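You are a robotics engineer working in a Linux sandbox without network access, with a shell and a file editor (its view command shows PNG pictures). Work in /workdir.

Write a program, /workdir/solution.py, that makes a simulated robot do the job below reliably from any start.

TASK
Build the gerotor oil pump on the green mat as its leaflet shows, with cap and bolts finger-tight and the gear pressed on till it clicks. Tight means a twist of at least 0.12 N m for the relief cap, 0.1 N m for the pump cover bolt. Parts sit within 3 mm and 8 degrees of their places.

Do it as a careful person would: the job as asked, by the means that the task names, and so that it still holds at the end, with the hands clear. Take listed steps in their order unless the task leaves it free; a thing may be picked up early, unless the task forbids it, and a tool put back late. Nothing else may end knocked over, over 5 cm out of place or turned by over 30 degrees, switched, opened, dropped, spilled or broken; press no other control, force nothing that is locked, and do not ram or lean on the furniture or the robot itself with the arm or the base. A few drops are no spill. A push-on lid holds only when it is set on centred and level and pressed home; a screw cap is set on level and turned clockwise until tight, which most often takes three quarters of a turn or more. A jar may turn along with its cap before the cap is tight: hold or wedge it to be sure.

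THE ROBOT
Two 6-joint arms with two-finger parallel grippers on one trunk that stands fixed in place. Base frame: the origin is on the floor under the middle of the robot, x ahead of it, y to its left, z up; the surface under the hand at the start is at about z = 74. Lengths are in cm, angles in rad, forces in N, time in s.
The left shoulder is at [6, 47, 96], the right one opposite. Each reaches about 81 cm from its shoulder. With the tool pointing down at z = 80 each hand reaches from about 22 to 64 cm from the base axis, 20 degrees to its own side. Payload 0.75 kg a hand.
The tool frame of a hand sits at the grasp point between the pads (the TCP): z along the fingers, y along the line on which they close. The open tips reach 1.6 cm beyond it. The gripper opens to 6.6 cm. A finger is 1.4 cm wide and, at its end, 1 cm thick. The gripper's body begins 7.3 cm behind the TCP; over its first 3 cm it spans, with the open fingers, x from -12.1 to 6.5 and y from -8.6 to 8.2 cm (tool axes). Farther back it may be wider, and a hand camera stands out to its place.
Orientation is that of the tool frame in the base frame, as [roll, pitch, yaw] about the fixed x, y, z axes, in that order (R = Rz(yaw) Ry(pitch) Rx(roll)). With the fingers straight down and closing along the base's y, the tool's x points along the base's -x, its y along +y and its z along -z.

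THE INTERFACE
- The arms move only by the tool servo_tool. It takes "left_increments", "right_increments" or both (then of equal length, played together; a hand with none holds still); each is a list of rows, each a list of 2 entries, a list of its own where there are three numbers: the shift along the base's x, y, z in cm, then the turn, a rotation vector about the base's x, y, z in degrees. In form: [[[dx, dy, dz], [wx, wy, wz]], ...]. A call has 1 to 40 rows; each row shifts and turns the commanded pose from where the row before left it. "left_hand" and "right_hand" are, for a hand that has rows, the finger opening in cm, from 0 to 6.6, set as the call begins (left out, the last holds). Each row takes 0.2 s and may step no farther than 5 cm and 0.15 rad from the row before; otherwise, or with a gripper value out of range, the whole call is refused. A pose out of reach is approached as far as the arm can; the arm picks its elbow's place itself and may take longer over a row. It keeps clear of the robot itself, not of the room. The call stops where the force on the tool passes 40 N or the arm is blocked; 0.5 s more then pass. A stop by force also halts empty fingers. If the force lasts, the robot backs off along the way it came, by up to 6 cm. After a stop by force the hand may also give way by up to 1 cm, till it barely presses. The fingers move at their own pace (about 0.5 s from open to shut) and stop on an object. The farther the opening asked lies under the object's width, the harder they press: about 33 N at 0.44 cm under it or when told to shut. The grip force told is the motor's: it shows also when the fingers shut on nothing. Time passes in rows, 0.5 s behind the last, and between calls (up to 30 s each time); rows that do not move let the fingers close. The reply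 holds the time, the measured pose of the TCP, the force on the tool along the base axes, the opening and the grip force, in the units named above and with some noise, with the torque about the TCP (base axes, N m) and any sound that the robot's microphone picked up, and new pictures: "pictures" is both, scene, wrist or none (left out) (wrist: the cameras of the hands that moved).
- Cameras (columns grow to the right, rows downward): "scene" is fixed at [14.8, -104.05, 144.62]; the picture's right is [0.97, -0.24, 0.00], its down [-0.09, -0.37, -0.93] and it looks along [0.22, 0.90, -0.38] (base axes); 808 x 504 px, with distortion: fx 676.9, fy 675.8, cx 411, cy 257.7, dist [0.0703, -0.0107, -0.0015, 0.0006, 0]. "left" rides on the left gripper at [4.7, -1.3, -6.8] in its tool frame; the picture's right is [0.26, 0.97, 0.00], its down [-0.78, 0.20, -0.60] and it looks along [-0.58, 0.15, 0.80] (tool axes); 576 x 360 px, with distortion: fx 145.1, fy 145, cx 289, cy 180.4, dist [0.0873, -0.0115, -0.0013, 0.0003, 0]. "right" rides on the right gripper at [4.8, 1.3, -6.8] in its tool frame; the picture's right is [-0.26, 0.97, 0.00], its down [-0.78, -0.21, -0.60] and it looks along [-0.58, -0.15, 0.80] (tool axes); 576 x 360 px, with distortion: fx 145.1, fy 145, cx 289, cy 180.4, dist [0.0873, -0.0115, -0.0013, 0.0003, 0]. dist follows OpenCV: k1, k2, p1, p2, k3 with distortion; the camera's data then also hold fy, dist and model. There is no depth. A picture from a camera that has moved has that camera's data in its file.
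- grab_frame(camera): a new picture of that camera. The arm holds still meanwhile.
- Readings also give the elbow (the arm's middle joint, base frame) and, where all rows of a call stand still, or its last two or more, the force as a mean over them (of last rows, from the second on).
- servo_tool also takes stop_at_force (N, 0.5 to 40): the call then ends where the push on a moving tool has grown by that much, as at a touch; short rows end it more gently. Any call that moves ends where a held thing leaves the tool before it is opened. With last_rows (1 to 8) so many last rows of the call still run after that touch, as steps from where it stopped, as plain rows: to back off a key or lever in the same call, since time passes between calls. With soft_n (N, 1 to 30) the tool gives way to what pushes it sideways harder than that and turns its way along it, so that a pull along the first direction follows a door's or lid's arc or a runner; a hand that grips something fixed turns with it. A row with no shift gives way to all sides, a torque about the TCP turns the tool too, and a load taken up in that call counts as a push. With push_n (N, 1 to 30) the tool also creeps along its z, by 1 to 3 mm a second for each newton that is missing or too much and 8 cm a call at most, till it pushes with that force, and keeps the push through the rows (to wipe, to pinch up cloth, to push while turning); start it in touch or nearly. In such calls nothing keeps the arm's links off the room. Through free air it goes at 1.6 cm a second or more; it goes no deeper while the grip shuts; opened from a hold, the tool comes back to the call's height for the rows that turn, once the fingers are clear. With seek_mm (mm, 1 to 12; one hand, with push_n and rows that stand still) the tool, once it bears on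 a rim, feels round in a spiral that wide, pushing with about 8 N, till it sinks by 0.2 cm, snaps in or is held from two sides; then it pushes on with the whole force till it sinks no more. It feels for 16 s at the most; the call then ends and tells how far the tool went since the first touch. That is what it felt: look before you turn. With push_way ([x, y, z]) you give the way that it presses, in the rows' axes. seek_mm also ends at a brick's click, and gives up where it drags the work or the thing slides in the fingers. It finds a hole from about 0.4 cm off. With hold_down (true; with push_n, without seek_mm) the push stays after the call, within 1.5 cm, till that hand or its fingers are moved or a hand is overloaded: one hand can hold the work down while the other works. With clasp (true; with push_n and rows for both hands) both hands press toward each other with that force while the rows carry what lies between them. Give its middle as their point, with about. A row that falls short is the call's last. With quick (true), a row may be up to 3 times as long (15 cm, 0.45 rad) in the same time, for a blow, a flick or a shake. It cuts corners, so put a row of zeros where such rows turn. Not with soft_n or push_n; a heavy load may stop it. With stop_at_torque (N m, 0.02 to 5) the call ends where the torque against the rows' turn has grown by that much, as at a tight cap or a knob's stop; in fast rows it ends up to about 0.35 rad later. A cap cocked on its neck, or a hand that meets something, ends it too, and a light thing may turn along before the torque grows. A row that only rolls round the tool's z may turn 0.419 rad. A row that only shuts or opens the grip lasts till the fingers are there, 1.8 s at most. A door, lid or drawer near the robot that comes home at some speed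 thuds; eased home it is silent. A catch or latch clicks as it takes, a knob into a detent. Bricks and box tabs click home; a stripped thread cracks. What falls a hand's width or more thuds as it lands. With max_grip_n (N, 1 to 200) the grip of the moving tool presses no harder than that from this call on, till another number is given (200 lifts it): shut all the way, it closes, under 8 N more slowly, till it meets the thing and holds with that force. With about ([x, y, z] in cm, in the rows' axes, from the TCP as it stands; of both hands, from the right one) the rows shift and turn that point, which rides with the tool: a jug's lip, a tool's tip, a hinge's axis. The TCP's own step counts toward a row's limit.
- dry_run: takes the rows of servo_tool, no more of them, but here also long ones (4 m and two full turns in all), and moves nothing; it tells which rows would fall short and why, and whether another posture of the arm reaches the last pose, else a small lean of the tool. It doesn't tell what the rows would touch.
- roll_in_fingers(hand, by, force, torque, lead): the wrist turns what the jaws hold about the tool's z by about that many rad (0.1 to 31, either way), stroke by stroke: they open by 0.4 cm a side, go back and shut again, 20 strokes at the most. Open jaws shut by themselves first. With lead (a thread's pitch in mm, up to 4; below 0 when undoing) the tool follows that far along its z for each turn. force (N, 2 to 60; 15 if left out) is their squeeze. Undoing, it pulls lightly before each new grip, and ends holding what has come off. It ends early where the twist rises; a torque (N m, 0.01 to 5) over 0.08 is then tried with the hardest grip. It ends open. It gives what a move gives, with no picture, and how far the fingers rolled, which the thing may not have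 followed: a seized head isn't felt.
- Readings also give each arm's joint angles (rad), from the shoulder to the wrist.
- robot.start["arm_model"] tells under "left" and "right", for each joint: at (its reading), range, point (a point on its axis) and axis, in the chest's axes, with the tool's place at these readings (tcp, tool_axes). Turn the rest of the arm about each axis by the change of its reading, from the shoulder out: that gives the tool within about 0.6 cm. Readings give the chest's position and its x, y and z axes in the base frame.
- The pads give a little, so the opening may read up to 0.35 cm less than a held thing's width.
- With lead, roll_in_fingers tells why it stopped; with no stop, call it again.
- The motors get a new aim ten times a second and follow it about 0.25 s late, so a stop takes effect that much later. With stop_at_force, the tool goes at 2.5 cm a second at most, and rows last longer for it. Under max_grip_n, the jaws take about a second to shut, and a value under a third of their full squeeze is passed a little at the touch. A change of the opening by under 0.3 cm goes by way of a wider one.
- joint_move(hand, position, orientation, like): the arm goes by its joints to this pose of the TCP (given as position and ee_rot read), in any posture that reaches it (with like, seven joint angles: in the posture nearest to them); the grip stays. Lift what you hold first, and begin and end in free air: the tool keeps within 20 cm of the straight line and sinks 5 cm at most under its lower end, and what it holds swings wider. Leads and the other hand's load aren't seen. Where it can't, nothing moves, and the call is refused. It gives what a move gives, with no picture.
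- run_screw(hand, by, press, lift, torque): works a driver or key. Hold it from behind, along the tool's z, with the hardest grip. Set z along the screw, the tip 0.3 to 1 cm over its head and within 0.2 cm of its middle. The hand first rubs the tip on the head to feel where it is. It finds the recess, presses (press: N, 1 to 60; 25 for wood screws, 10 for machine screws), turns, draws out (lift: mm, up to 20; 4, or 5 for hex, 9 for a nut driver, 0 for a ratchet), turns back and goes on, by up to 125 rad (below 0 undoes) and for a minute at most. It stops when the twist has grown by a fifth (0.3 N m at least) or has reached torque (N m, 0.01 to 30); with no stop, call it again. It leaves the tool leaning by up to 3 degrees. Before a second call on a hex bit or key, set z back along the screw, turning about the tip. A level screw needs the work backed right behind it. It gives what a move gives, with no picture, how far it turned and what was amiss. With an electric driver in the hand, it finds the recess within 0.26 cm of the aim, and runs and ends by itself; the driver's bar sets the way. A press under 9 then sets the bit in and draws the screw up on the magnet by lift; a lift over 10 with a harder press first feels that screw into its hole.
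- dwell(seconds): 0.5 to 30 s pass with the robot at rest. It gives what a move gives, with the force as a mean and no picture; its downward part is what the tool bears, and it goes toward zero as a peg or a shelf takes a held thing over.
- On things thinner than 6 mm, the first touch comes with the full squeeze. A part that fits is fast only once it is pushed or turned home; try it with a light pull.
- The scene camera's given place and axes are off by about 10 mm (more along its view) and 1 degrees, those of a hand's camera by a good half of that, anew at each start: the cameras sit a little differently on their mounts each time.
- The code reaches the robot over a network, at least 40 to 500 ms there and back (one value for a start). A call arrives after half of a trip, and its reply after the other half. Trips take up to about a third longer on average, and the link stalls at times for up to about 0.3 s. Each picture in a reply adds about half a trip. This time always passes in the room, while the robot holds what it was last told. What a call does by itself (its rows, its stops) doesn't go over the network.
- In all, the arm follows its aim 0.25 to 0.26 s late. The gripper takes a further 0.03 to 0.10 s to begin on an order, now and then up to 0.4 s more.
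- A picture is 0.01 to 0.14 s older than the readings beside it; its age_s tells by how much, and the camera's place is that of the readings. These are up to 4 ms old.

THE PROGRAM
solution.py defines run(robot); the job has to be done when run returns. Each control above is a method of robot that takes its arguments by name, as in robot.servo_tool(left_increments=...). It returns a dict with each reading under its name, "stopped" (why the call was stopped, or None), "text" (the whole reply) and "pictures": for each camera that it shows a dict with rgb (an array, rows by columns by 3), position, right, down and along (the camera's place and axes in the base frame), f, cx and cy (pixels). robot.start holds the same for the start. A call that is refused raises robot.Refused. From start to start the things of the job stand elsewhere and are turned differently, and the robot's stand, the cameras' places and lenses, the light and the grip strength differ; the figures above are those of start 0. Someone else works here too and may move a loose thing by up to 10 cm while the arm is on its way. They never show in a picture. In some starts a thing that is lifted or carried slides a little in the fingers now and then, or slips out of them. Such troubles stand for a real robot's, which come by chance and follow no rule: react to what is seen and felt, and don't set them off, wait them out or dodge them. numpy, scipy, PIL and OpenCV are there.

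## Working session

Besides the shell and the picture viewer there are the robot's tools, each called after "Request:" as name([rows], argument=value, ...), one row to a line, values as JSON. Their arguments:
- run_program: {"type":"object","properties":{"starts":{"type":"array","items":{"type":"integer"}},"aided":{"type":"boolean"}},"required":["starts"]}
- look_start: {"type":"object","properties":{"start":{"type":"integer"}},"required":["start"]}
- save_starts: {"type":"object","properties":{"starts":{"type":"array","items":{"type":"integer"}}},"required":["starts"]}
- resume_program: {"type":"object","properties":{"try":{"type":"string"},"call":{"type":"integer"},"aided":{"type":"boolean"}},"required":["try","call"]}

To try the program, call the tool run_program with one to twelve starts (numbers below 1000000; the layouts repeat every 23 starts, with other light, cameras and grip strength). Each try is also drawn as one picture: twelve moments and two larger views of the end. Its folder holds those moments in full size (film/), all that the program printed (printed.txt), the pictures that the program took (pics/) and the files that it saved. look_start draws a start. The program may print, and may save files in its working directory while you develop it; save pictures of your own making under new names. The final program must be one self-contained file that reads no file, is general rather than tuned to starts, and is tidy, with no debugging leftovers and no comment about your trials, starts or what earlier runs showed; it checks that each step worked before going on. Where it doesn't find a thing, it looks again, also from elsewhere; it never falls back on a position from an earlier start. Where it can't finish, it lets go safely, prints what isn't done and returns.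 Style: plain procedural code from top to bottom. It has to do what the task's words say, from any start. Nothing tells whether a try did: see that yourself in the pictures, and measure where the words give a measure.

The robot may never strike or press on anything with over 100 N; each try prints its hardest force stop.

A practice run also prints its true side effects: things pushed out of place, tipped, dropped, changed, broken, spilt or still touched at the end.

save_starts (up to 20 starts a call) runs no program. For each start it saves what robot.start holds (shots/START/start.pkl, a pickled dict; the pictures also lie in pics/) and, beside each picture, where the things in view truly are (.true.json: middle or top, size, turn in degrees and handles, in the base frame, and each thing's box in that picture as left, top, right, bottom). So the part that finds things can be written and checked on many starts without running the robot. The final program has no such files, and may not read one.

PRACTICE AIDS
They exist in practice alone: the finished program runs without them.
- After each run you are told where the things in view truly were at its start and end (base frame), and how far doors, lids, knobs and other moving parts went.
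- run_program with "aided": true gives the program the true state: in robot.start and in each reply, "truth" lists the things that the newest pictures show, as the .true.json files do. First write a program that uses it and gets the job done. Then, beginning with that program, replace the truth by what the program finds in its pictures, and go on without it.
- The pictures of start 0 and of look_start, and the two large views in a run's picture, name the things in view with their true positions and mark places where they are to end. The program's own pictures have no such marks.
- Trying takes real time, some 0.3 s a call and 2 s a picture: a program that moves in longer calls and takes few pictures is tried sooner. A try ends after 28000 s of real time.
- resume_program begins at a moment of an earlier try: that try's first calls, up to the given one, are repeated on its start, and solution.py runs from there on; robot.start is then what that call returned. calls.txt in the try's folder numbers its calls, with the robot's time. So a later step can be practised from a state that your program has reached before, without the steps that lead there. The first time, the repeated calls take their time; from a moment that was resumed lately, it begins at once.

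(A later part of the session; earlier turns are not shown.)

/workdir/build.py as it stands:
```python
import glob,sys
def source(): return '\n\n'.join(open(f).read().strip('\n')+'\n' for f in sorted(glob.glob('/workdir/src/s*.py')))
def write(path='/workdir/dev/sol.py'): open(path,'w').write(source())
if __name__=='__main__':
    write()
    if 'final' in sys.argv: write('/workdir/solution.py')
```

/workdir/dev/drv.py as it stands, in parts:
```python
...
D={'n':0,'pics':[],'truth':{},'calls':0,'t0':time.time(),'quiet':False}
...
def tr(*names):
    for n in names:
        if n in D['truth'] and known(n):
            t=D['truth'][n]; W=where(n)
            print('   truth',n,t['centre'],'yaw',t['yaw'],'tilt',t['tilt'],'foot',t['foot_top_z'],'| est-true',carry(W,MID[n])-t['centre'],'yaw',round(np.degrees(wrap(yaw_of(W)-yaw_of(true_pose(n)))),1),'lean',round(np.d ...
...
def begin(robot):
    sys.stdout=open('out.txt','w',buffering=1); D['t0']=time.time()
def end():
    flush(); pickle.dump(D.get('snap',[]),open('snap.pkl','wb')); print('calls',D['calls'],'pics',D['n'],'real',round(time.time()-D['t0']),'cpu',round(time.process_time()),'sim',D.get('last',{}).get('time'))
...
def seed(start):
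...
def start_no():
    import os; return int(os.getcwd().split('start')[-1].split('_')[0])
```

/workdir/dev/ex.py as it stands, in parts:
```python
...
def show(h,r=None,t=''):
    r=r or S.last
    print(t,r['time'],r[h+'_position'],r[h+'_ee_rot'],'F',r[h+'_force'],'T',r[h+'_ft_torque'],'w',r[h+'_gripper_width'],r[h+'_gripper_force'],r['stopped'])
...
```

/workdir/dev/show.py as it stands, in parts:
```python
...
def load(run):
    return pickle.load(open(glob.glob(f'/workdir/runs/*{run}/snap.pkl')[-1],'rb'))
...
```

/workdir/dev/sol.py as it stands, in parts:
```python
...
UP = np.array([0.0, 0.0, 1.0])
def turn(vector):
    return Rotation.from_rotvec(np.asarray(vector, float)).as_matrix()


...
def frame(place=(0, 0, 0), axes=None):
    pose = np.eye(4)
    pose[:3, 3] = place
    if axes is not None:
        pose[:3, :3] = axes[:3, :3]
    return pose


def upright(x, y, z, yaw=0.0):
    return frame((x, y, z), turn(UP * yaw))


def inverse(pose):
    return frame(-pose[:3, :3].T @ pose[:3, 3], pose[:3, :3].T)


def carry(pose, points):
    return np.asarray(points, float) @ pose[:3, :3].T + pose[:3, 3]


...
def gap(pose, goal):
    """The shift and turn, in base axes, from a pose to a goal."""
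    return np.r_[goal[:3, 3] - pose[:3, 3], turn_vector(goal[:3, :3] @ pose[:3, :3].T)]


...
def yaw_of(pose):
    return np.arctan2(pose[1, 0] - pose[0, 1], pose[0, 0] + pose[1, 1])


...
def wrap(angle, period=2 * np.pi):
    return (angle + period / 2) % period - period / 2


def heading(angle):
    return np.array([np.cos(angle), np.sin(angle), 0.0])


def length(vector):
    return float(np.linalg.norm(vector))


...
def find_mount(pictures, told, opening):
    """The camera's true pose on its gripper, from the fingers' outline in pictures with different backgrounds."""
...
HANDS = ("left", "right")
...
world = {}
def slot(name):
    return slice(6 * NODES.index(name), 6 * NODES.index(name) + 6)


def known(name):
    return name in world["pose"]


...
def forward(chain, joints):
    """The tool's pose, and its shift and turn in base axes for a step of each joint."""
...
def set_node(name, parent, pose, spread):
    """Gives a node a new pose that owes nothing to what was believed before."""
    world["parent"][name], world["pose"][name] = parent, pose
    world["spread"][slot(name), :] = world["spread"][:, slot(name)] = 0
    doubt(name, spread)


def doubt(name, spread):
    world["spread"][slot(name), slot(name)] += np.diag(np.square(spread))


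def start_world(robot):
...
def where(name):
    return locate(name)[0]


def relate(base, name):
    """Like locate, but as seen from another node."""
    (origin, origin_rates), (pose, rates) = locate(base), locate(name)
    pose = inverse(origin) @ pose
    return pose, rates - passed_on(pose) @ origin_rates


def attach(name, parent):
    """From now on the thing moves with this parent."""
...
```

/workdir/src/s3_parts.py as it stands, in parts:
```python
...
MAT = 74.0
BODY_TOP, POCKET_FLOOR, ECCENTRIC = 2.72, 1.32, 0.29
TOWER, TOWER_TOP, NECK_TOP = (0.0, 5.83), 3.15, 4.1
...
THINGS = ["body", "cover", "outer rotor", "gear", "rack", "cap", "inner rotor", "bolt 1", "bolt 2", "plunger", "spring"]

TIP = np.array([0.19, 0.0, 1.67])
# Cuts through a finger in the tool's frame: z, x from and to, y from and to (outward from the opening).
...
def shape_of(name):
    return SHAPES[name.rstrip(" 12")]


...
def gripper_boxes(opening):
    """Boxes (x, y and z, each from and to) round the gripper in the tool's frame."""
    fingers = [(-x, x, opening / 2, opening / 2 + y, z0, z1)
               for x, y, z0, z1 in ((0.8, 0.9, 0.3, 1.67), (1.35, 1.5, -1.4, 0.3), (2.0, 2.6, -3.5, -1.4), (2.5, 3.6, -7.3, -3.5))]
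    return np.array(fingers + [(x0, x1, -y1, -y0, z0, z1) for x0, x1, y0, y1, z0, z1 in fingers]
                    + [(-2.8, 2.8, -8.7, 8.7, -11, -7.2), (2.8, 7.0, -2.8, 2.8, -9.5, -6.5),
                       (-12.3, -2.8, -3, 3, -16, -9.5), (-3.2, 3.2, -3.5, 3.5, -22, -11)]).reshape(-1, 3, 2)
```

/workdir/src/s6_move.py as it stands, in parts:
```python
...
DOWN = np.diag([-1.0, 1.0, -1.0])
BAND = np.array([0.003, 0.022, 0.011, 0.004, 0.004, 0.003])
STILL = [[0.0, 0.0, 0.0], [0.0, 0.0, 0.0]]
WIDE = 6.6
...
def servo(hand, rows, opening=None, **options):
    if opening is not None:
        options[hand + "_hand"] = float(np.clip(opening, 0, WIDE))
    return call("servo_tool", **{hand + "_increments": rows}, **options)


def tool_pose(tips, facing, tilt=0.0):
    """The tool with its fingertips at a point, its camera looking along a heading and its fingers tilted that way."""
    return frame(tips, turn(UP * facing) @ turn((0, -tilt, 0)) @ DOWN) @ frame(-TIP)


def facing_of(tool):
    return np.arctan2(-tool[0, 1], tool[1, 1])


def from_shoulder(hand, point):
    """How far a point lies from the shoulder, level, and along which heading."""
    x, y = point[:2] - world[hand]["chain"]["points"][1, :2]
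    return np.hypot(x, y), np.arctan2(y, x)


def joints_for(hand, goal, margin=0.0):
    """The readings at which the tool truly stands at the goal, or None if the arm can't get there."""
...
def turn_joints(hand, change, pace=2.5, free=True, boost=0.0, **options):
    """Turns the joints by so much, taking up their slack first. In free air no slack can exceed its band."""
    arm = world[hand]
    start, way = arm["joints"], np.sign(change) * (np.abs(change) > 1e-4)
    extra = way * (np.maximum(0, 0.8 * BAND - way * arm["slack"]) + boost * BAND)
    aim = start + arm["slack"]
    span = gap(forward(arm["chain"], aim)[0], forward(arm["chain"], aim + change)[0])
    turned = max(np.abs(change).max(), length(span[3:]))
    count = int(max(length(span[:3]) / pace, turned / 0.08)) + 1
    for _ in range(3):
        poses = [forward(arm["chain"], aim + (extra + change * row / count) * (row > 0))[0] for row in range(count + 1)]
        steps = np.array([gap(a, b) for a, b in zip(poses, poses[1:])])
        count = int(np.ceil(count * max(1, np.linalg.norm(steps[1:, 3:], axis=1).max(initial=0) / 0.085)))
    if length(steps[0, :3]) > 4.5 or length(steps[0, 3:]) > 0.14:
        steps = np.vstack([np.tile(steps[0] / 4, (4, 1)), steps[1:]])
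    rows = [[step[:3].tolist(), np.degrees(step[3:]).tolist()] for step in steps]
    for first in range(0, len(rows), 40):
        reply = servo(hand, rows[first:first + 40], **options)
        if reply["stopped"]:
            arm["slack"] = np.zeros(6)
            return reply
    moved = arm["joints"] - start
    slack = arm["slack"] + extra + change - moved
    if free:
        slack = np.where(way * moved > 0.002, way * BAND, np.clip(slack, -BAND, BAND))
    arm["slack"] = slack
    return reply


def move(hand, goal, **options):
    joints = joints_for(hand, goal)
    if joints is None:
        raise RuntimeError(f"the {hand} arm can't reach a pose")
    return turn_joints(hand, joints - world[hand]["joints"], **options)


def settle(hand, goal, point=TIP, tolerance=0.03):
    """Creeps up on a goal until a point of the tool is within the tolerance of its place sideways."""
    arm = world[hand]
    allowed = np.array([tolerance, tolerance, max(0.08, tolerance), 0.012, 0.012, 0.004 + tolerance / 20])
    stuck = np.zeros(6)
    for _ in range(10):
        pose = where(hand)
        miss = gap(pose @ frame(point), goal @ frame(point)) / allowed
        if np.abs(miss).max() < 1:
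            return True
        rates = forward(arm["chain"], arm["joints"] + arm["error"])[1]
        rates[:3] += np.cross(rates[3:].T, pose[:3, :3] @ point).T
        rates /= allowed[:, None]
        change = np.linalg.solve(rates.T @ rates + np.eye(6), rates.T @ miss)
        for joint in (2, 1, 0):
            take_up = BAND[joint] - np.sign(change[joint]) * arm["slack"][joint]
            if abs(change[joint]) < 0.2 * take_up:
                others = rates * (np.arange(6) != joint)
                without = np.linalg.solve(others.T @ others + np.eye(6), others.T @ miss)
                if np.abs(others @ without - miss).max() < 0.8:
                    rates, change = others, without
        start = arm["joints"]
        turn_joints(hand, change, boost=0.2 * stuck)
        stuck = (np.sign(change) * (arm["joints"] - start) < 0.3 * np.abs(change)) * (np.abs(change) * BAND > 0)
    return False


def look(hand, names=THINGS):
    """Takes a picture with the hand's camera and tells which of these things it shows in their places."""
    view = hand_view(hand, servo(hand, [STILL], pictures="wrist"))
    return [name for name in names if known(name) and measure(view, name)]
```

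Request:
run_program(starts=[6,8,13,21])

```text
start 6: the program ran to its end; ended at 128 s after 105 calls; force stops 0; side effects: none; picture: runs/010_start6/film.png
truly, at the start (base frame, cm): pump body middle [45.1, 7.0, 76.0], turned 30.0 degrees; outer rotor middle [46.3, 26.2, 74.7], turned -68.0 degrees; inner rotor with shaft middle [32.5, 25.1, 78.2], turned -65.0 degrees; pump cover middle [59.0, 27.4, 75.0], turned 179.0 degrees; brass relief plunger middle [30.6, -6.2, 74.8], turned -97.0 degrees; red relief spring middle [32.5, 5.5, 76.1], turned -90.0 degrees; pump cover bolt middle [32.5, 17.0, 75.8], turned -90.0 degrees; pump cover bolt middle [32.5, 11.5, 75.8], turned -90.0 degrees; relief cap middle [36.9, -11.1, 74.9], turned -17.0 degrees; drive gear middle [45.5, -9.2, 74.9], turned 98.0 degrees; fuel injector middle [37.8, -17.2, 78.3], turned -90.0 degrees; fuel injector middle [37.8, -22.2, 78.3], turned -90.0 degrees; injector grommet middle [31.0, -16.8, 74.7], turned -90.0 degrees; injector grommet middle [31.0, -21.8, 74.7], turned -90.0 degrees; fuel injector middle [37.8, -27.2, 78.3], turned -90.0 degrees; injector grommet middle [31.0, -26.8, 74.7], turned -90.0 degrees
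truly, at the end (base frame, cm): pump body middle [45.1, 7.0, 76.0], turned 30.0 degrees; outer rotor middle [46.3, 26.2, 74.7], turned -68.0 degrees; inner rotor with shaft middle [32.5, 25.1, 78.2], turned -65.0 degrees; pump cover middle [59.0, 27.4, 75.0], turned 179.0 degrees; brass relief plunger middle [30.6, -6.2, 74.8], turned -97.0 degrees; red relief spring middle [32.5, 5.5, 76.1], turned -90.0 degrees; pump cover bolt middle [32.5, 17.0, 75.8], turned -90.0 degrees; pump cover bolt middle [32.5, 11.5, 75.8], turned -90.0 degrees; relief cap middle [36.9, -11.1, 74.9], turned -17.0 degrees; drive gear middle [45.5, -9.2, 74.9], turned 98.0 degrees; fuel injector middle [37.8, -17.2, 78.3], turned -90.0 degrees; fuel injector middle [37.8, -32.2, 78.3], turned -90.0 degrees; rail spacer middle [31.0, -37.3, 76.0], turned -90.0 degrees; fuel injector middle [37.8, -27.2, 78.3], turned -90.0 degrees; injector grommet middle [31.0, -16.8, 74.7], turned -90.0 degrees; rail spacer middle [31.0, -42.5, 76.0], turned -90.0 degrees

start 8: the program ran to its end; ended at 87 s after 105 calls; force stops 0; side effects: none; picture: runs/010_start8/film.png
truly, at the start (base frame, cm): pump body middle [52.1, 0.1, 76.0], turned 99.0 degrees; outer rotor middle [40.0, 15.0, 74.7], turned 13.0 degrees; inner rotor with shaft middle [32.5, 20.1, 78.2], turned -65.0 degrees; pump cover middle [59.8, 19.5, 75.0], turned -82.0 degrees; brass relief plunger middle [47.8, -14.3, 74.8], turned 112.0 degrees; red relief spring middle [32.5, 0.5, 76.1], turned -90.0 degrees; pump cover bolt middle [32.5, 12.0, 75.8], turned -90.0 degrees; pump cover bolt middle [32.5, 6.5, 75.8], turned -90.0 degrees; relief cap middle [46.7, 16.1, 74.9], turned 88.0 degrees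; drive gear middle [40.1, 5.9, 74.9], turned -86.0 degrees; fuel injector middle [37.8, -22.2, 78.3], turned -90.0 degrees; injector grommet middle [31.0, -21.8, 74.7], turned -90.0 degrees; fuel injector middle [37.8, -27.2, 78.3], turned -90.0 degrees; injector grommet middle [31.0, -26.8, 74.7], turned -90.0 degrees; fuel injector middle [37.8, -32.2, 78.3], turned -90.0 degrees; injector grommet middle [31.0, -31.8, 74.7], turned -90.0 degrees
truly, at the end (base frame, cm): pump body middle [52.1, 0.1, 76.0], turned 99.0 degrees; outer rotor middle [40.0, 15.0, 74.7], turned 13.0 degrees; inner rotor with shaft middle [32.5, 20.1, 78.2], turned -65.0 degrees; pump cover middle [59.8, 19.5, 75.0], turned -82.0 degrees; brass relief plunger middle [47.8, -14.3, 74.8], turned 112.0 degrees; red relief spring middle [32.5, 0.5, 76.1], turned -90.0 degrees; pump cover bolt middle [32.5, 12.0, 75.8], turned -90.0 degrees; pump cover bolt middle [32.5, 6.5, 75.8], turned -90.0 degrees; relief cap middle [46.7, 16.1, 74.9], turned 88.0 degrees; drive gear middle [40.1, 5.9, 74.9], turned -86.0 degrees; fuel injector middle [37.8, -32.2, 78.3], turned -90.0 degrees; fuel injector middle [37.8, -37.2, 78.3], turned -90.0 degrees; fuel injector middle [37.8, -27.2, 78.3], turned -90.0 degrees; rail spacer middle [31.0, -42.3, 76.0], turned -90.0 degrees; injector grommet middle [31.0, -31.8, 74.7], turned -90.0 degrees; injector grommet middle [31.0, -36.8, 74.7], turned -90.0 degrees

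start 13: the program ran to its end; ended at 88 s after 105 calls; force stops 0; side effects: none; picture: runs/010_start13/film.png
truly, at the start (base frame, cm): pump body middle [49.1, -16.5, 76.0], turned -86.0 degrees; outer rotor middle [60.7, -14.5, 74.7], turned -162.0 degrees; inner rotor with shaft middle [32.5, 5.1, 78.2], turned -65.0 degrees; pump cover middle [50.8, 1.2, 75.0], turned 117.0 degrees; brass relief plunger middle [39.9, -20.6, 74.8], turned -105.0 degrees; red relief spring middle [32.5, -14.5, 76.1], turned -90.0 degrees; pump cover bolt middle [32.5, -3.0, 75.8], turned -90.0 degrees; pump cover bolt middle [32.5, -8.5, 75.8], turned -90.0 degrees; relief cap middle [41.1, -5.3, 74.9], turned -83.0 degrees; drive gear middle [38.7, -29.1, 74.9], turned -169.0 degrees; fuel injector middle [37.8, -37.2, 78.3], turned -90.0 degrees; fuel injector middle [37.8, -42.2, 78.3], turned -90.0 degrees; fuel injector middle [37.8, -47.2, 78.3], turned -90.0 degrees; fuel injector middle [37.8, -52.2, 78.3], turned -90.0 degrees; injector grommet middle [31.0, -36.8, 74.7], turned -90.0 degrees; injector grommet middle [31.0, -41.8, 74.7], turned -90.0 degrees
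truly, at the end (base frame, cm): pump body middle [49.1, -16.5, 76.0], turned -86.0 degrees; outer rotor middle [60.7, -14.5, 74.7], turned -162.0 degrees; inner rotor with shaft middle [32.5, 5.1, 78.2], turned -65.0 degrees; pump cover middle [50.8, 1.2, 75.0], turned 117.0 degrees; brass relief plunger middle [39.9, -20.6, 74.8], turned -105.0 degrees; red relief spring middle [32.5, -14.5, 76.1], turned -90.0 degrees; pump cover bolt middle [32.5, -3.0, 75.8], turned -90.0 degrees; pump cover bolt middle [32.5, -8.5, 75.8], turned -90.0 degrees; relief cap middle [41.1, -5.3, 74.9], turned -83.0 degrees; drive gear middle [38.7, -29.1, 74.9], turned -169.0 degrees; fuel injector middle [37.8, -37.2, 78.3], turned -90.0 degrees; injector grommet middle [31.0, -36.8, 74.7], turned -90.0 degrees; fuel injector middle [37.8, -42.2, 78.3], turned -90.0 degrees; injector grommet middle [31.0, -41.8, 74.7], turned -90.0 degrees; oil pump leaflet middle [77.5, -8.9, 95.3], turned -92.0 degrees; fuel injector middle [37.8, -47.2, 78.3], turned -90.0 degrees

start 21: the program ran to its end; ended at 95 s after 105 calls; force stops 0; side effects: none; picture: runs/010_start21/film.png
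truly, at the start (base frame, cm): pump body middle [55.2, -1.0, 76.0], turned 168.0 degrees; outer rotor middle [45.0, 16.5, 74.7], turned 179.0 degrees; inner rotor with shaft middle [37.5, 15.1, 78.2], turned -65.0 degrees; pump cover middle [63.5, 18.3, 75.0], turned 139.0 degrees; brass relief plunger middle [50.1, 13.2, 74.8], turned -7.0 degrees; red relief spring middle [37.5, -4.5, 76.1], turned -90.0 degrees; pump cover bolt middle [37.5, 7.0, 75.8], turned -90.0 degrees; pump cover bolt middle [37.5, 1.5, 75.8], turned -90.0 degrees; relief cap middle [45.5, -18.6, 74.9], turned -61.0 degrees; drive gear middle [64.5, -18.4, 74.9], turned -72.0 degrees; fuel injector middle [42.8, -27.2, 78.3], turned -90.0 degrees; injector grommet middle [36.0, -26.8, 74.7], turned -90.0 degrees; fuel injector middle [42.8, -32.2, 78.3], turned -90.0 degrees; injector grommet middle [36.0, -31.8, 74.7], turned -90.0 degrees; fuel injector middle [42.8, -37.2, 78.3], turned -90.0 degrees; injector grommet middle [36.0, -36.8, 74.7], turned -90.0 degrees
truly, at the end (base frame, cm): pump body middle [55.2, -1.0, 76.0], turned 168.0 degrees; outer rotor middle [45.0, 16.5, 74.7], turned 179.0 degrees; inner rotor with shaft middle [37.5, 15.1, 78.2], turned -65.0 degrees; pump cover middle [63.5, 18.3, 75.0], turned 139.0 degrees; brass relief plunger middle [50.1, 13.2, 74.8], turned -7.0 degrees; red relief spring middle [37.5, -4.5, 76.1], turned -90.0 degrees; pump cover bolt middle [37.5, 7.0, 75.8], turned -90.0 degrees; pump cover bolt middle [37.5, 1.5, 75.8], turned -90.0 degrees; relief cap middle [45.5, -18.6, 74.9], turned -61.0 degrees; drive gear middle [64.5, -18.4, 74.9], turned -72.0 degrees; fuel injector middle [42.8, -27.2, 78.3], turned -90.0 degrees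; injector grommet middle [36.0, -26.8, 74.7], turned -90.0 degrees; fuel injector middle [42.8, -32.2, 78.3], turned -90.0 degrees; fuel injector middle [42.8, -37.2, 78.3], turned -90.0 degrees; intake manifold middle [53.2, -44.8, 80.3], turned -90.0 degrees; fuel rail middle [64.3, -44.7, 77.8], turned -90.0 degrees
```

```bash
cd /workdir; tail -qn1 runs/010*/out.txt; cat > dev/t3.py <<'E'
import pickle,glob,numpy as np,cv2
np.set_printoptions(suppress=True,precision=1,linewidth=200)
R=sorted(glob.glob('/workdir/runs/010*/L.pkl')); im=np.full((4*260,1500,3),255,np.uint8)
for k,f in enumerate(R):
    L=pickle.load(open(f,'rb'))
    if k==0:
        for l in L[:16]: print(l[0],l[1]*1e3,l[2]*1e3,l[3]*1e3,l[4],l[5])
    a=np.array([l[1] for l in L]); q=np.array([l[2] for l in L]); r=np.array([l[3] for l in L])
    for j in range(6):
        sc=[7,2,3,5,5,5][j]*1e3; o=np.array([j*250+125,k*260+130])
        cv2.line(im,tuple(o-[120,0]),tuple(o+[120,0]),(200,200,200)); cv2.line(im,tuple(o-[0,120]),tuple(o+[0,120]),(200,200,200)); cv2.line(im,tuple(o+[-100,100]),tuple(o+[100,-100]),(220,220,220))
        for i in range(1,len(L)):
            col=(0,0,255) if L[i][0]=='ramp' else (255,0,0) if L[i][0]=='j%d'%j else (0,160,0)
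            P=lambda i:tuple((o+np.array([a[i,j],-q[i,j]])*sc).astype(int))
            cv2.line(im,P(i-1),P(i),col,1,cv2.LINE_AA); cv2.circle(im,P(i),2,col,-1)
        cv2.putText(im,f'{f[18:25]} j{j} 100px={1e5/sc:.0f}',(j*250+5,k*260+14),0,.4,(0,0,0))
cv2.imwrite('/workdir/v/a.png',im)
E
python3 dev/t3.py
```

```text
calls 105 pics 0 real 81 cpu 2 sim 87.9
calls 105 pics 0 real 84 cpu 2 sim 94.8
calls 105 pics 0 real 105 cpu 2 sim 127.9
calls 105 pics 0 real 78 cpu 2 sim 86.6
still [0. 0. 0. 0. 0. 0.] [-0.4  1.   1.4 -0.  -2.4 -0.4] [-1.1  0.4  1.2 -0.7 -2.  -0.3] [41.98, -12.12, 85.6] [-3.133, 0.002, -2.36]
still [0. 0. 0. 0. 0. 0.] [-0.3  0.7  3.1 -0.  -3.8 -0.2] [-1.1  0.4  3.2 -0.7 -2.  -0.3] [41.96, -12.13, 85.57] [-3.133, 0.002, -2.36]
still [0. 0. 0. 0. 0. 0.] [-0.1  2.8  0.7 -0.  -1.5 -0.1] [-1.1  0.4  3.2 -0.7 -2.  -0.3] [41.96, -12.12, 85.53] [-3.133, 0.0, -2.36]
still [0. 0. 0. 0. 0. 0.] [-0.   2.4  2.2 -0.  -2.6  0. ] [-1.1  0.4  3.2 -0.7 -2.  -0.3] [41.94, -12.13, 85.51] [-3.133, 0.0, -2.36]
still [0. 0. 0. 0. 0. 0.] [-0.   2.3  3.4 -0.  -3.7  0. ] [-1.1  2.4  3.2 -0.7 -2.  -0.3] [41.93, -12.14, 85.48] [-3.133, 0.0, -2.36]
still [0. 0. 0. 0. 0. 0.] [ 0.3  2.2  3.6 -0.  -1.8 -0.7] [-1.1  2.4  4.2 -0.7 -4.  -0.3] [41.89, -12.16, 85.48] [-3.133, -0.002, -2.359]
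ramp [ 1.5  7.  -4.   2.  -2.   2. ] [ 0.8 10.4  2.9 -0.1 -2.3  0.9] [ 0.9  9.4  4.2  0.3 -4.  -0.3] [41.83, -12.18, 85.09] [-3.133, -0.009, -2.36]
ramp [ 3. 14. -8.  4. -4.  4.] [ 1.1 16.3  3.8 -0.2 -4.1 -0.8] [ 0.9 16.4  4.2  0.3 -4.  -0.3] [41.78, -12.21, 84.77] [-3.133, -0.014, -2.358]
ramp [  4.5  21.  -12.    6.   -6.    6. ] [ 3.8 20.1  2.3 -0.1 -8.4  1.9] [ 3.9 20.4  3.2  0.3 -9.   1.7] [41.75, -12.05, 84.62] [-3.133, -0.012, -2.358]
ramp [  6.  28. -16.   8.  -8.   8.] [  5.1  26.3   3.4  -0.1 -12.6   3.3] [  3.9  27.4   3.2   0.3 -11.    2.7] [41.69, -12.02, 84.28] [-3.133, -0.015, -2.358]
ramp [  7.5  35.  -20.   10.  -10.   10. ] [  5.2  38.   -4.7   6.5 -12.3   7.8] [  5.9  37.4  -3.8   6.3 -13.    7.7] [41.68, -11.85, 83.91] [-3.139, -0.019, -2.365]
ramp [  6.  28. -16.   8.  -8.   8.] [  5.3  38.1  -5.2   6.5 -11.8   7.9] [  5.9  37.4  -5.8   6.3 -11.    7.7] [41.68, -11.84, 83.92] [-3.139, -0.019, -2.365]
ramp [  4.5  21.  -12.    6.   -6.    6. ] [  5.6  38.6  -5.7   5.4 -13.8   8.6] [  5.9  37.4  -3.8   6.3 -15.    7.7] [41.72, -11.81, 83.91] [-3.138, -0.017, -2.365]
ramp [ 3. 14. -8.  4. -4.  4.] [  2.9  37.4  -3.6   5.4 -14.8   6. ] [  2.9  37.4  -3.8   6.3 -15.    4.7] [41.79, -11.93, 83.91] [-3.138, -0.017, -2.365]
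ramp [ 1.5  7.  -4.   2.  -2.   2. ] [  1.2  38.   -0.2   3.1 -10.8   1.1] [  0.9  37.4   1.2   4.3 -11.    1.7] [41.74, -12.16, 83.79] [-3.136, -0.025, -2.361]
ramp [0. 0. 0. 0. 0. 0.] [ 0.6 37.4  2.   1.9 -9.5 -1. ] [ 0.9 37.4  3.2  0.3 -9.  -0.3] [41.71, -12.26, 83.76] [-3.135, -0.028, -2.359]
```

View /workdir/v/a.png

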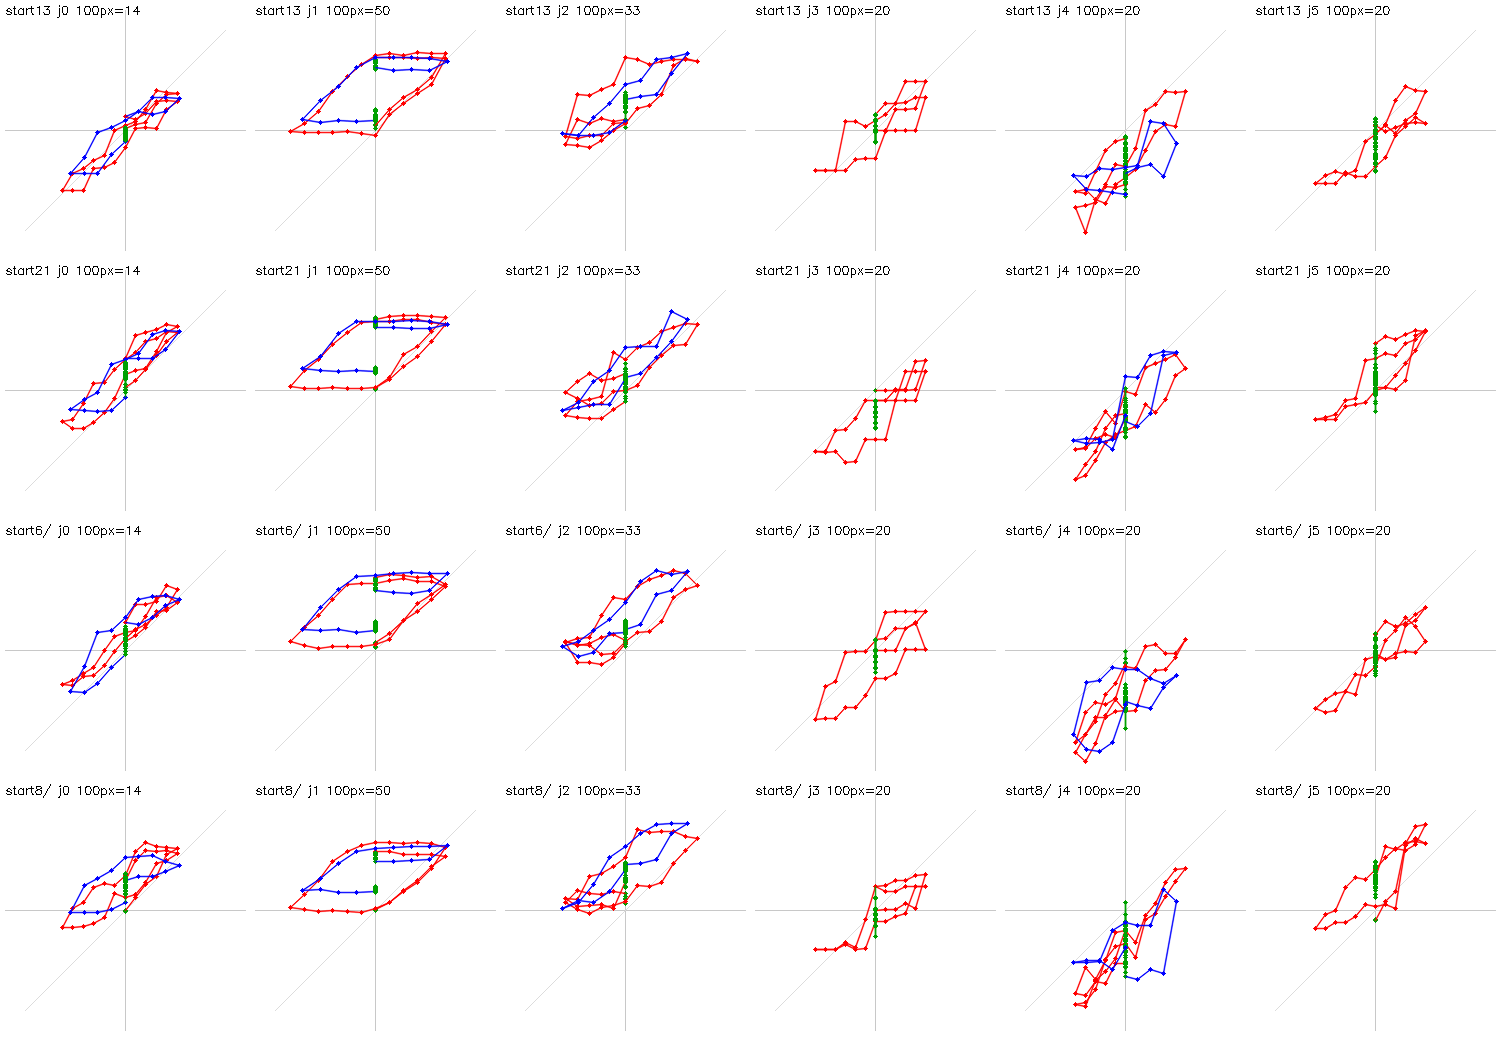

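```bash
cd /workdir
cd src && python3 - <<'E'
s=open('s6_move.py').read()
s=s.replace("BAND = np.array([0.003, 0.022, 0.011, 0.004, 0.004, 0.003])","BAND = np.array([0.0012, 0.018, 0.005, 0.0018, 0.0018, 0.0015])")
s=s.replace("0.8 * BAND - way","0.9 * BAND - way").replace("way * moved > 0.002","way * moved > 0.004")
a=s.index("def settle"); b=s.index("def look")
s=s[:a]+'''def miss_of(hand, goal, point=TIP):
    """The shift that a point of the tool lacks, and the turn that the tool lacks, to a goal."""
    return gap(where(hand) @ frame(point), goal @ frame(point))


def settle(hand, goal, point=TIP, tolerance=0.06, tries=5):
    """Creeps up on a goal until a point of the tool is within the tolerance of its place sideways."""
    arm = world[hand]
    allowed = np.array([tolerance, tolerance, max(0.12, tolerance), 0.018, 0.018, tolerance / 7])
    stuck = np.zeros(6)
    for _ in range(tries):
        miss = miss_of(hand, goal, point) / allowed
        if max(length(miss[:2]), np.abs(miss).max()) < 1:
            return
        pose, rates = forward(arm["chain"], arm["joints"] + arm["error"])
        rates[:3] += np.cross(rates[3:].T, pose[:3, :3] @ point).T
        rates /= allowed[:, None]
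        change = np.linalg.solve(rates.T @ rates + np.eye(6), rates.T @ miss)
        for joint in (2, 1, 5, 3, 0):
            others = rates * (np.arange(6) != joint)
            without = np.linalg.solve(others.T @ others + np.eye(6), others.T @ miss)
            if length(others @ without - miss) < 0.7:
                rates, change = others, without
        start = arm["joints"]
        turn_joints(hand, 0.85 * change, boost=0.2 * stuck)
        stuck = (np.sign(change) * (arm["joints"] - start) < 0.25 * np.abs(change)) * 1.0


'''+s[b:]
open('s6_move.py','w').write(s)
E
cat > s7_plan.py <<'E'
# ---------------------------------------------------------------- grips, reach and room

WRIST, REACH = 20.0, 59.0


def grips_of(name):
    """Ways to hold a part, in its own frame: where the fingertips go, the hand's facing, and the width."""
    kind = name.rstrip(" 12")
    if kind == "body":
        rims = [(angle, 4.0 - 2.865 - ECCENTRIC * np.cos(angle)) for angle in np.radians([-90, 28, 44, 60, 120, 136, 152])]
        return [(heading(angle) * (4.0 - width / 2) + UP * 1.6, angle + side * np.pi / 2, width)
                for angle, width in rims for side in (-1, 1)]
    height, width, facings = {
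        "outer rotor": (0.6, 5.5, range(0, 360, 12)), "inner rotor": (2.1, 1.2, range(0, 360, 12)),
        "plunger": (0.65, 1.2, range(0, 360, 12)), "spring": (1.35, 1.1, range(0, 360, 12)),
        "gear": (1.05, 2.18, range(0, 360, 12)), "cap": (0.4, 2.17, range(0, 360, 60)), "bolt": (0.3, 1.3, range(0, 360, 60)),
        "cover": (0.85, 2.76, [0, 70, 90, 110, 180, 250, 270, 290])}[kind]
    return [(UP * height, np.radians(facing), width) for facing in facings]


def grip_pose(pose, grip, tilt):
    """The tool's pose for a grip on an upright part. Tilted tips stand a little higher and farther on."""
    point, facing, _ = grip
    facing += yaw_of(pose)
    return tool_pose(carry(pose, point) + np.sin(tilt) * (0.3 * UP + 0.3 * heading(facing)), facing, tilt)


def opening_for(grip):
    return min(WIDE, grip[2] + 1.3)


def stretch_of(hand, tool):
    """How far the wrist is from the shoulder."""
    return length(carry(tool, -WRIST * UP) - world[hand]["chain"]["points"][1])


def raised(hand, tool, height):
    """The tool so much higher, and drawn toward the shoulder if it would be out of reach there."""
    tool = frame(UP * height) @ tool
    beyond = max(0.0, stretch_of(hand, tool) - REACH - 0.3)
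    return frame(-1.1 * beyond * heading(from_shoulder(hand, tool[:3, 3])[1])) @ tool


def held_by(hand):
    return [name for name in THINGS if known(name) and world["parent"][name] == hand]


def obstacles(skip=()):
    """Points on everything that the gripper must not hit."""
    return np.vstack([world["walls"]] + [carry(where(name), shape_of(name)["edges"][::3, :3]) for name in THINGS
                                         if known(name) and name not in skip and world["parent"][name] not in HANDS])


def room_round(tool, boxes, points):
    """The least distance from boxes in the tool's frame to the points, or from all but the fingers to the mat."""
    local = carry(inverse(tool), points)
    local = local[(np.abs(local - (0, 0, -6)) < 17).all(1), None]
    outside = np.maximum(np.maximum(boxes[:, :, 0] - local, local - boxes[:, :, 1]), 0)
    lowest = tool[2, 3] + (boxes[8:12] * tool[2, :3, None]).min(2).sum(1).min()
    return min(np.linalg.norm(outside, axis=2).min(initial=9), lowest - MAT)


def travel(hand, goal, opening=None):
    """Goes up, across and down to a pose in free air, no higher than it takes to clear everything on the way."""
    arm, start, points = world[hand], where(hand), obstacles()
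    boxes = gripper_boxes(max(arm["opening"], opening or 0))
    for name in held_by(hand):
        outline = carry(world["pose"][name], shape_of(name)["edges"][:, :3])
        boxes = np.vstack([boxes, np.c_[outline.min(0), outline.max(0)][None]])
    for level in max(start[2, 3], goal[2, 3]) + np.arange(0, 14, 1.5):
        ends = [raised(hand, pose, level - pose[2, 3]) for pose in (start, goal)]
        joints = [joints_for(hand, pose) for pose in ends]
        if joints[0] is None or joints[1] is None:
            continue
        if all(room_round(forward(arm["chain"], step + arm["error"])[0], boxes, points) > 1.5 for step in np.linspace(*joints, 16)):
            break
    if level > start[2, 3] + 0.5:
        move(hand, ends[0], pace=1.5)
    if level > goal[2, 3] + 0.5:
        move(hand, ends[1], opening=opening)
    move(hand, goal, pace=2.5 if level <= goal[2, 3] + 0.5 else 1.5, opening=opening)


def grip_choices(hand, name, tilts):
    """(cost, grip, tilt) for each grip with which the hand gets at the part, the best first."""
    pose, points, choices = where(name), obstacles([name] + ["rack"] * (name in RACKED)), []
    bearing = from_shoulder(hand, pose[:3, 3])[1]
    for grip in grips_of(name):
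        aside = abs(wrap(grip[1] + yaw_of(pose) - bearing))
        for tilt in tilts:
            tool = grip_pose(pose, grip, tilt)
            if aside > (0.8 if tilt else 1.9) or stretch_of(hand, tool) > REACH:
                continue
            room = room_round(tool, gripper_boxes(opening_for(grip)), points)
            if room > 0.25:
                cost = 3 * tilt + 0.3 * aside + 0.5 / min(room, 2) + 0.1 * max(0, stretch_of(hand, tool) - 56)
                choices.append((cost, grip, tilt))
    return sorted(choices, key=lambda choice: choice[0])
E
sed -i 's/^TIP = np.array/RACKED = ["inner rotor", "bolt 1", "bolt 2", "spring"]\n\nTIP = np.array/' s3_parts.py
cd .. && python3 build.py && cat > solution.py <<'E'
import sys; sys.path.insert(0,'/workdir/dev')
from drv import *
import drv
def setup(robot,h):
    start_world(robot); seed(start_no())
    o='left' if h=='right' else 'right'; sg=1 if h=='left' else -1
    move(o,tool_pose((24,-sg*34,104),sg*0.7))
    R=[]
    for p in ((36,sg*14,94),(46,sg*20,92),(40,sg*8,90)):
        move(h,tool_pose(p,0.0,0.15)); R.append(servo(h,[STILL],pictures='wrist'))
    world[h]['mount'],sc=find_mount([r['pictures'][h] for r in R],world[h]['mount'],world[h]['opening']); print('mount',sc,world[h]['mount'][:3,3])
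    for p in ((40,sg*8,90),(36,sg*14,88)):
        move(h,tool_pose(p,0.0,0.15)); look(h); print(np.degrees(world[h]['error']),world['pose'][h][:3,3])
def st(h,t=''):
    r=D['last']; print('  ',t,'call',D['calls'],'tip',carry(where(h),TIP),'F',r[h+'_force'],'T',r[h+'_ft_torque'],'w',r[h+'_gripper_width'],r[h+'_gripper_force'])
def inhand(h,n):
    P=world['pose'][n]; print('   in hand',n,P[:3,3],'axis',P[:3,2],'sd',np.sqrt(np.diag(world['spread'])[slot(n)]))
def pick(h,n):
    print('== pick',n)
    c,grip,tilt=grip_choices(h,n,np.radians([0,8,14,20,26,32,38,44]))[0]; print('grip',c,grip,np.degrees(tilt))
    G=lambda z:raised(h,grip_pose(where(n),grip,tilt),z)
    top=shape_of(n)['bounds'][1,2]-grip[0][2]
    travel(h,G(top+3),opening_for(grip)); doubt(n,[.3,.3,0,0,0,.05]); look(h)
    move(h,G(min(top,1.3)+.6),pace=1); look(h); settle(h,G(min(top,1.3)+.6),tolerance=.1); print('miss',miss_of(h,G(1.9)))
    move(h,G(0),pace=.6); settle(h,G(0),tolerance=.1,tries=3); print('miss',miss_of(h,G(0))); look(h); print('miss',miss_of(h,G(0))); tr(n)
    servo(h,[STILL]*3,0); st(h,'shut'); attach(n,h); inhand(h,n); doubt(n,[.1,.1,.05,.03,.03,.05]); look(h); inhand(h,n); tr(n)
    T=where(h)
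    for z in (.6,1.8,3.5): move(h,raised(h,T,z),pace=.6); st(h,'lift')
    doubt(n,[.05,.05,.05,.03,.03,.03]); look(h); inhand(h,n); tr(n,'rack')
    return grip,tilt
def insert(h,n,spot,entry,depth,facing,seek=True):
    """spot: pose in the body; entry: height over spot at which it first touches"""
    print('== insert',n)
    low=shape_of(n)['bounds'][0,2]
    def G(z):
        T=where('body')@spot()@frame(UP*z)@inverse(world['pose'][n])
        if facing is not None:
            P=(where('body')@spot())[:3,3]; T=frame(P,turn(UP*wrap(facing-facing_of(T))))@frame(-P)@T
        return T
    pt=lambda:carry(world['pose'][n],UP*low)
    travel(h,G(entry+2)); doubt('body',[.1,.1,0,0,0,.02]); look(h); inhand(h,n)
    move(h,G(entry+.5),pace=.8)
    for i in range(3):
        settle(h,G(entry+.4),pt()); look(h); m=miss_of(h,G(entry+.4),pt()); print('miss',m); inhand(h,n); tr(n,'body')
        if length(m[:2])<.07: break
    move(h,G(entry-depth-.1),pace=.3,free=False); st(h,'down'); m=miss_of(h,G(entry-depth),pt()); print('miss',m); look(h); print('miss',miss_of(h,G(entry-depth),pt())); tr(n,'body')
    if m[2]<-depth+.25 and seek:
        servo(h,[STILL]*2,push_n=8,seek_mm=4); world[h]['slack']*=0; st(h,'seek'); doubt(n,[.05,.05,.1,.05,.05,.05]); doubt('body',[.1,.1,0,0,0,.02]); look(h); inhand(h,n); print('miss',miss_of(h,G(entry-depth),pt())); tr(n,'body')
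def release(h,n,pose,s):
    servo(h,[STILL]*3,world[h]['opening']+1.2); set_node(n,'body',pose,s); T=where(h)
    for z in (.8,4): move(h,raised(h,T,z),pace=1)
    doubt('body',[.1,.1,0,0,0,.02]); look(h); tr(n,'body'); print('   in body',world['pose'][n][:3,3],np.degrees(yaw_of(world['pose'][n])))
def run(robot):
    begin(robot)
    try:
        h='left'; setup(robot,h); az=from_shoulder(h,where('body')[:3,3])[1]
        n='outer rotor'; pick(h,n); insert(h,n,lambda:frame((ECCENTRIC,0,POCKET_FLOOR)),1.4,.5,az)
        release(h,n,upright(ECCENTRIC,0,POCKET_FLOOR,yaw_of(relate('body',n)[0])),[.06,.06,.05,.01,.01,.06])
        n='inner rotor'; pick(h,n)
        y=1.25*yaw_of(world['pose']['outer rotor']); f=facing_of(where('body')@upright(0,0,0,y)@inverse(world['pose'][n])); y+=np.round(wrap(az-f)/(np.pi/2))*np.pi/2
        insert(h,n,lambda:upright(0,0,POCKET_FLOOR,y),1.4,1.35,None)
        release(h,n,upright(0,0,POCKET_FLOOR,y),[.04,.04,.1,.02,.02,.06])
        tw=yaw_of(where('body'))+np.pi/2; f=az+np.clip(wrap(tw-az),-1.6,1.6)
        n='plunger'; pick(h,n); insert(h,n,lambda:frame((*TOWER,NECK_TOP)),0,.5,f); release(h,n,frame((*TOWER,1)),[.05,.05,.5,.02,.02,.01])
        n='spring'; pick(h,n); insert(h,n,lambda:frame((*TOWER,NECK_TOP)),0,1.0,f); release(h,n,frame((*TOWER,2)),[.05,.05,.5,.02,.02,.01])
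    except Exception: traceback.print_exc(file=sys.stdout)
    finally: end()
E
```

```text
(no output)
```

Request:
run_program(starts=[6], aided=true)

```text
start 6: the program ran to its end; ended at 295 s after 154 calls; force stops 0; side effects: none; picture: runs/011_start6/film.png
truly, at the start (base frame, cm): pump body middle [45.1, 7.0, 76.0], turned 30.0 degrees; outer rotor middle [46.3, 26.2, 74.7], turned -68.0 degrees; inner rotor with shaft middle [32.5, 25.1, 78.2], turned -65.0 degrees; pump cover middle [59.0, 27.4, 75.0], turned 179.0 degrees; brass relief plunger middle [30.6, -6.2, 74.8], turned -97.0 degrees; red relief spring middle [32.5, 5.5, 76.1], turned -90.0 degrees; pump cover bolt middle [32.5, 17.0, 75.8], turned -90.0 degrees; pump cover bolt middle [32.5, 11.5, 75.8], turned -90.0 degrees; relief cap middle [36.9, -11.1, 74.9], turned -17.0 degrees; drive gear middle [45.5, -9.2, 74.9], turned 98.0 degrees; fuel injector middle [37.8, -17.2, 78.3], turned -90.0 degrees; fuel injector middle [37.8, -22.2, 78.3], turned -90.0 degrees; injector grommet middle [31.0, -16.8, 74.7], turned -90.0 degrees; injector grommet middle [31.0, -21.8, 74.7], turned -90.0 degrees; fuel injector middle [37.8, -27.2, 78.3], turned -90.0 degrees; injector grommet middle [31.0, -26.8, 74.7], turned -90.0 degrees
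truly, at the end (base frame, cm): pump body middle [44.2, 6.7, 76.0], turned 30.0 degrees; outer rotor middle [44.9, 5.9, 76.1], turned -80.0 degrees; inner rotor with shaft middle [44.7, 5.8, 77.6], turned -108.0 degrees; pump cover middle [59.0, 27.4, 75.0], turned 179.0 degrees; red relief spring middle [41.8, 10.8, 77.4], turned 9.0 degrees; pump cover bolt middle [32.5, 17.0, 75.8], turned -90.0 degrees; pump cover bolt middle [32.5, 11.5, 75.8], turned -90.0 degrees; relief cap middle [36.9, -11.1, 74.9], turned -17.0 degrees; drive gear middle [45.5, -9.2, 74.9], turned 98.0 degrees; fuel injector middle [37.8, -17.2, 78.3], turned -90.0 degrees; injector grommet middle [31.0, -16.8, 74.7], turned -90.0 degrees; fuel injector middle [37.8, -32.2, 78.3], turned -90.0 degrees; rail spacer middle [31.0, -37.3, 76.0], turned -90.0 degrees; fuel injector middle [37.8, -27.2, 78.3], turned -90.0 degrees; rail spacer middle [31.0, -42.5, 76.0], turned -90.0 degrees; brass pressure sensor middle [38.5, -37.6, 77.8], turned -90.0 degrees
```

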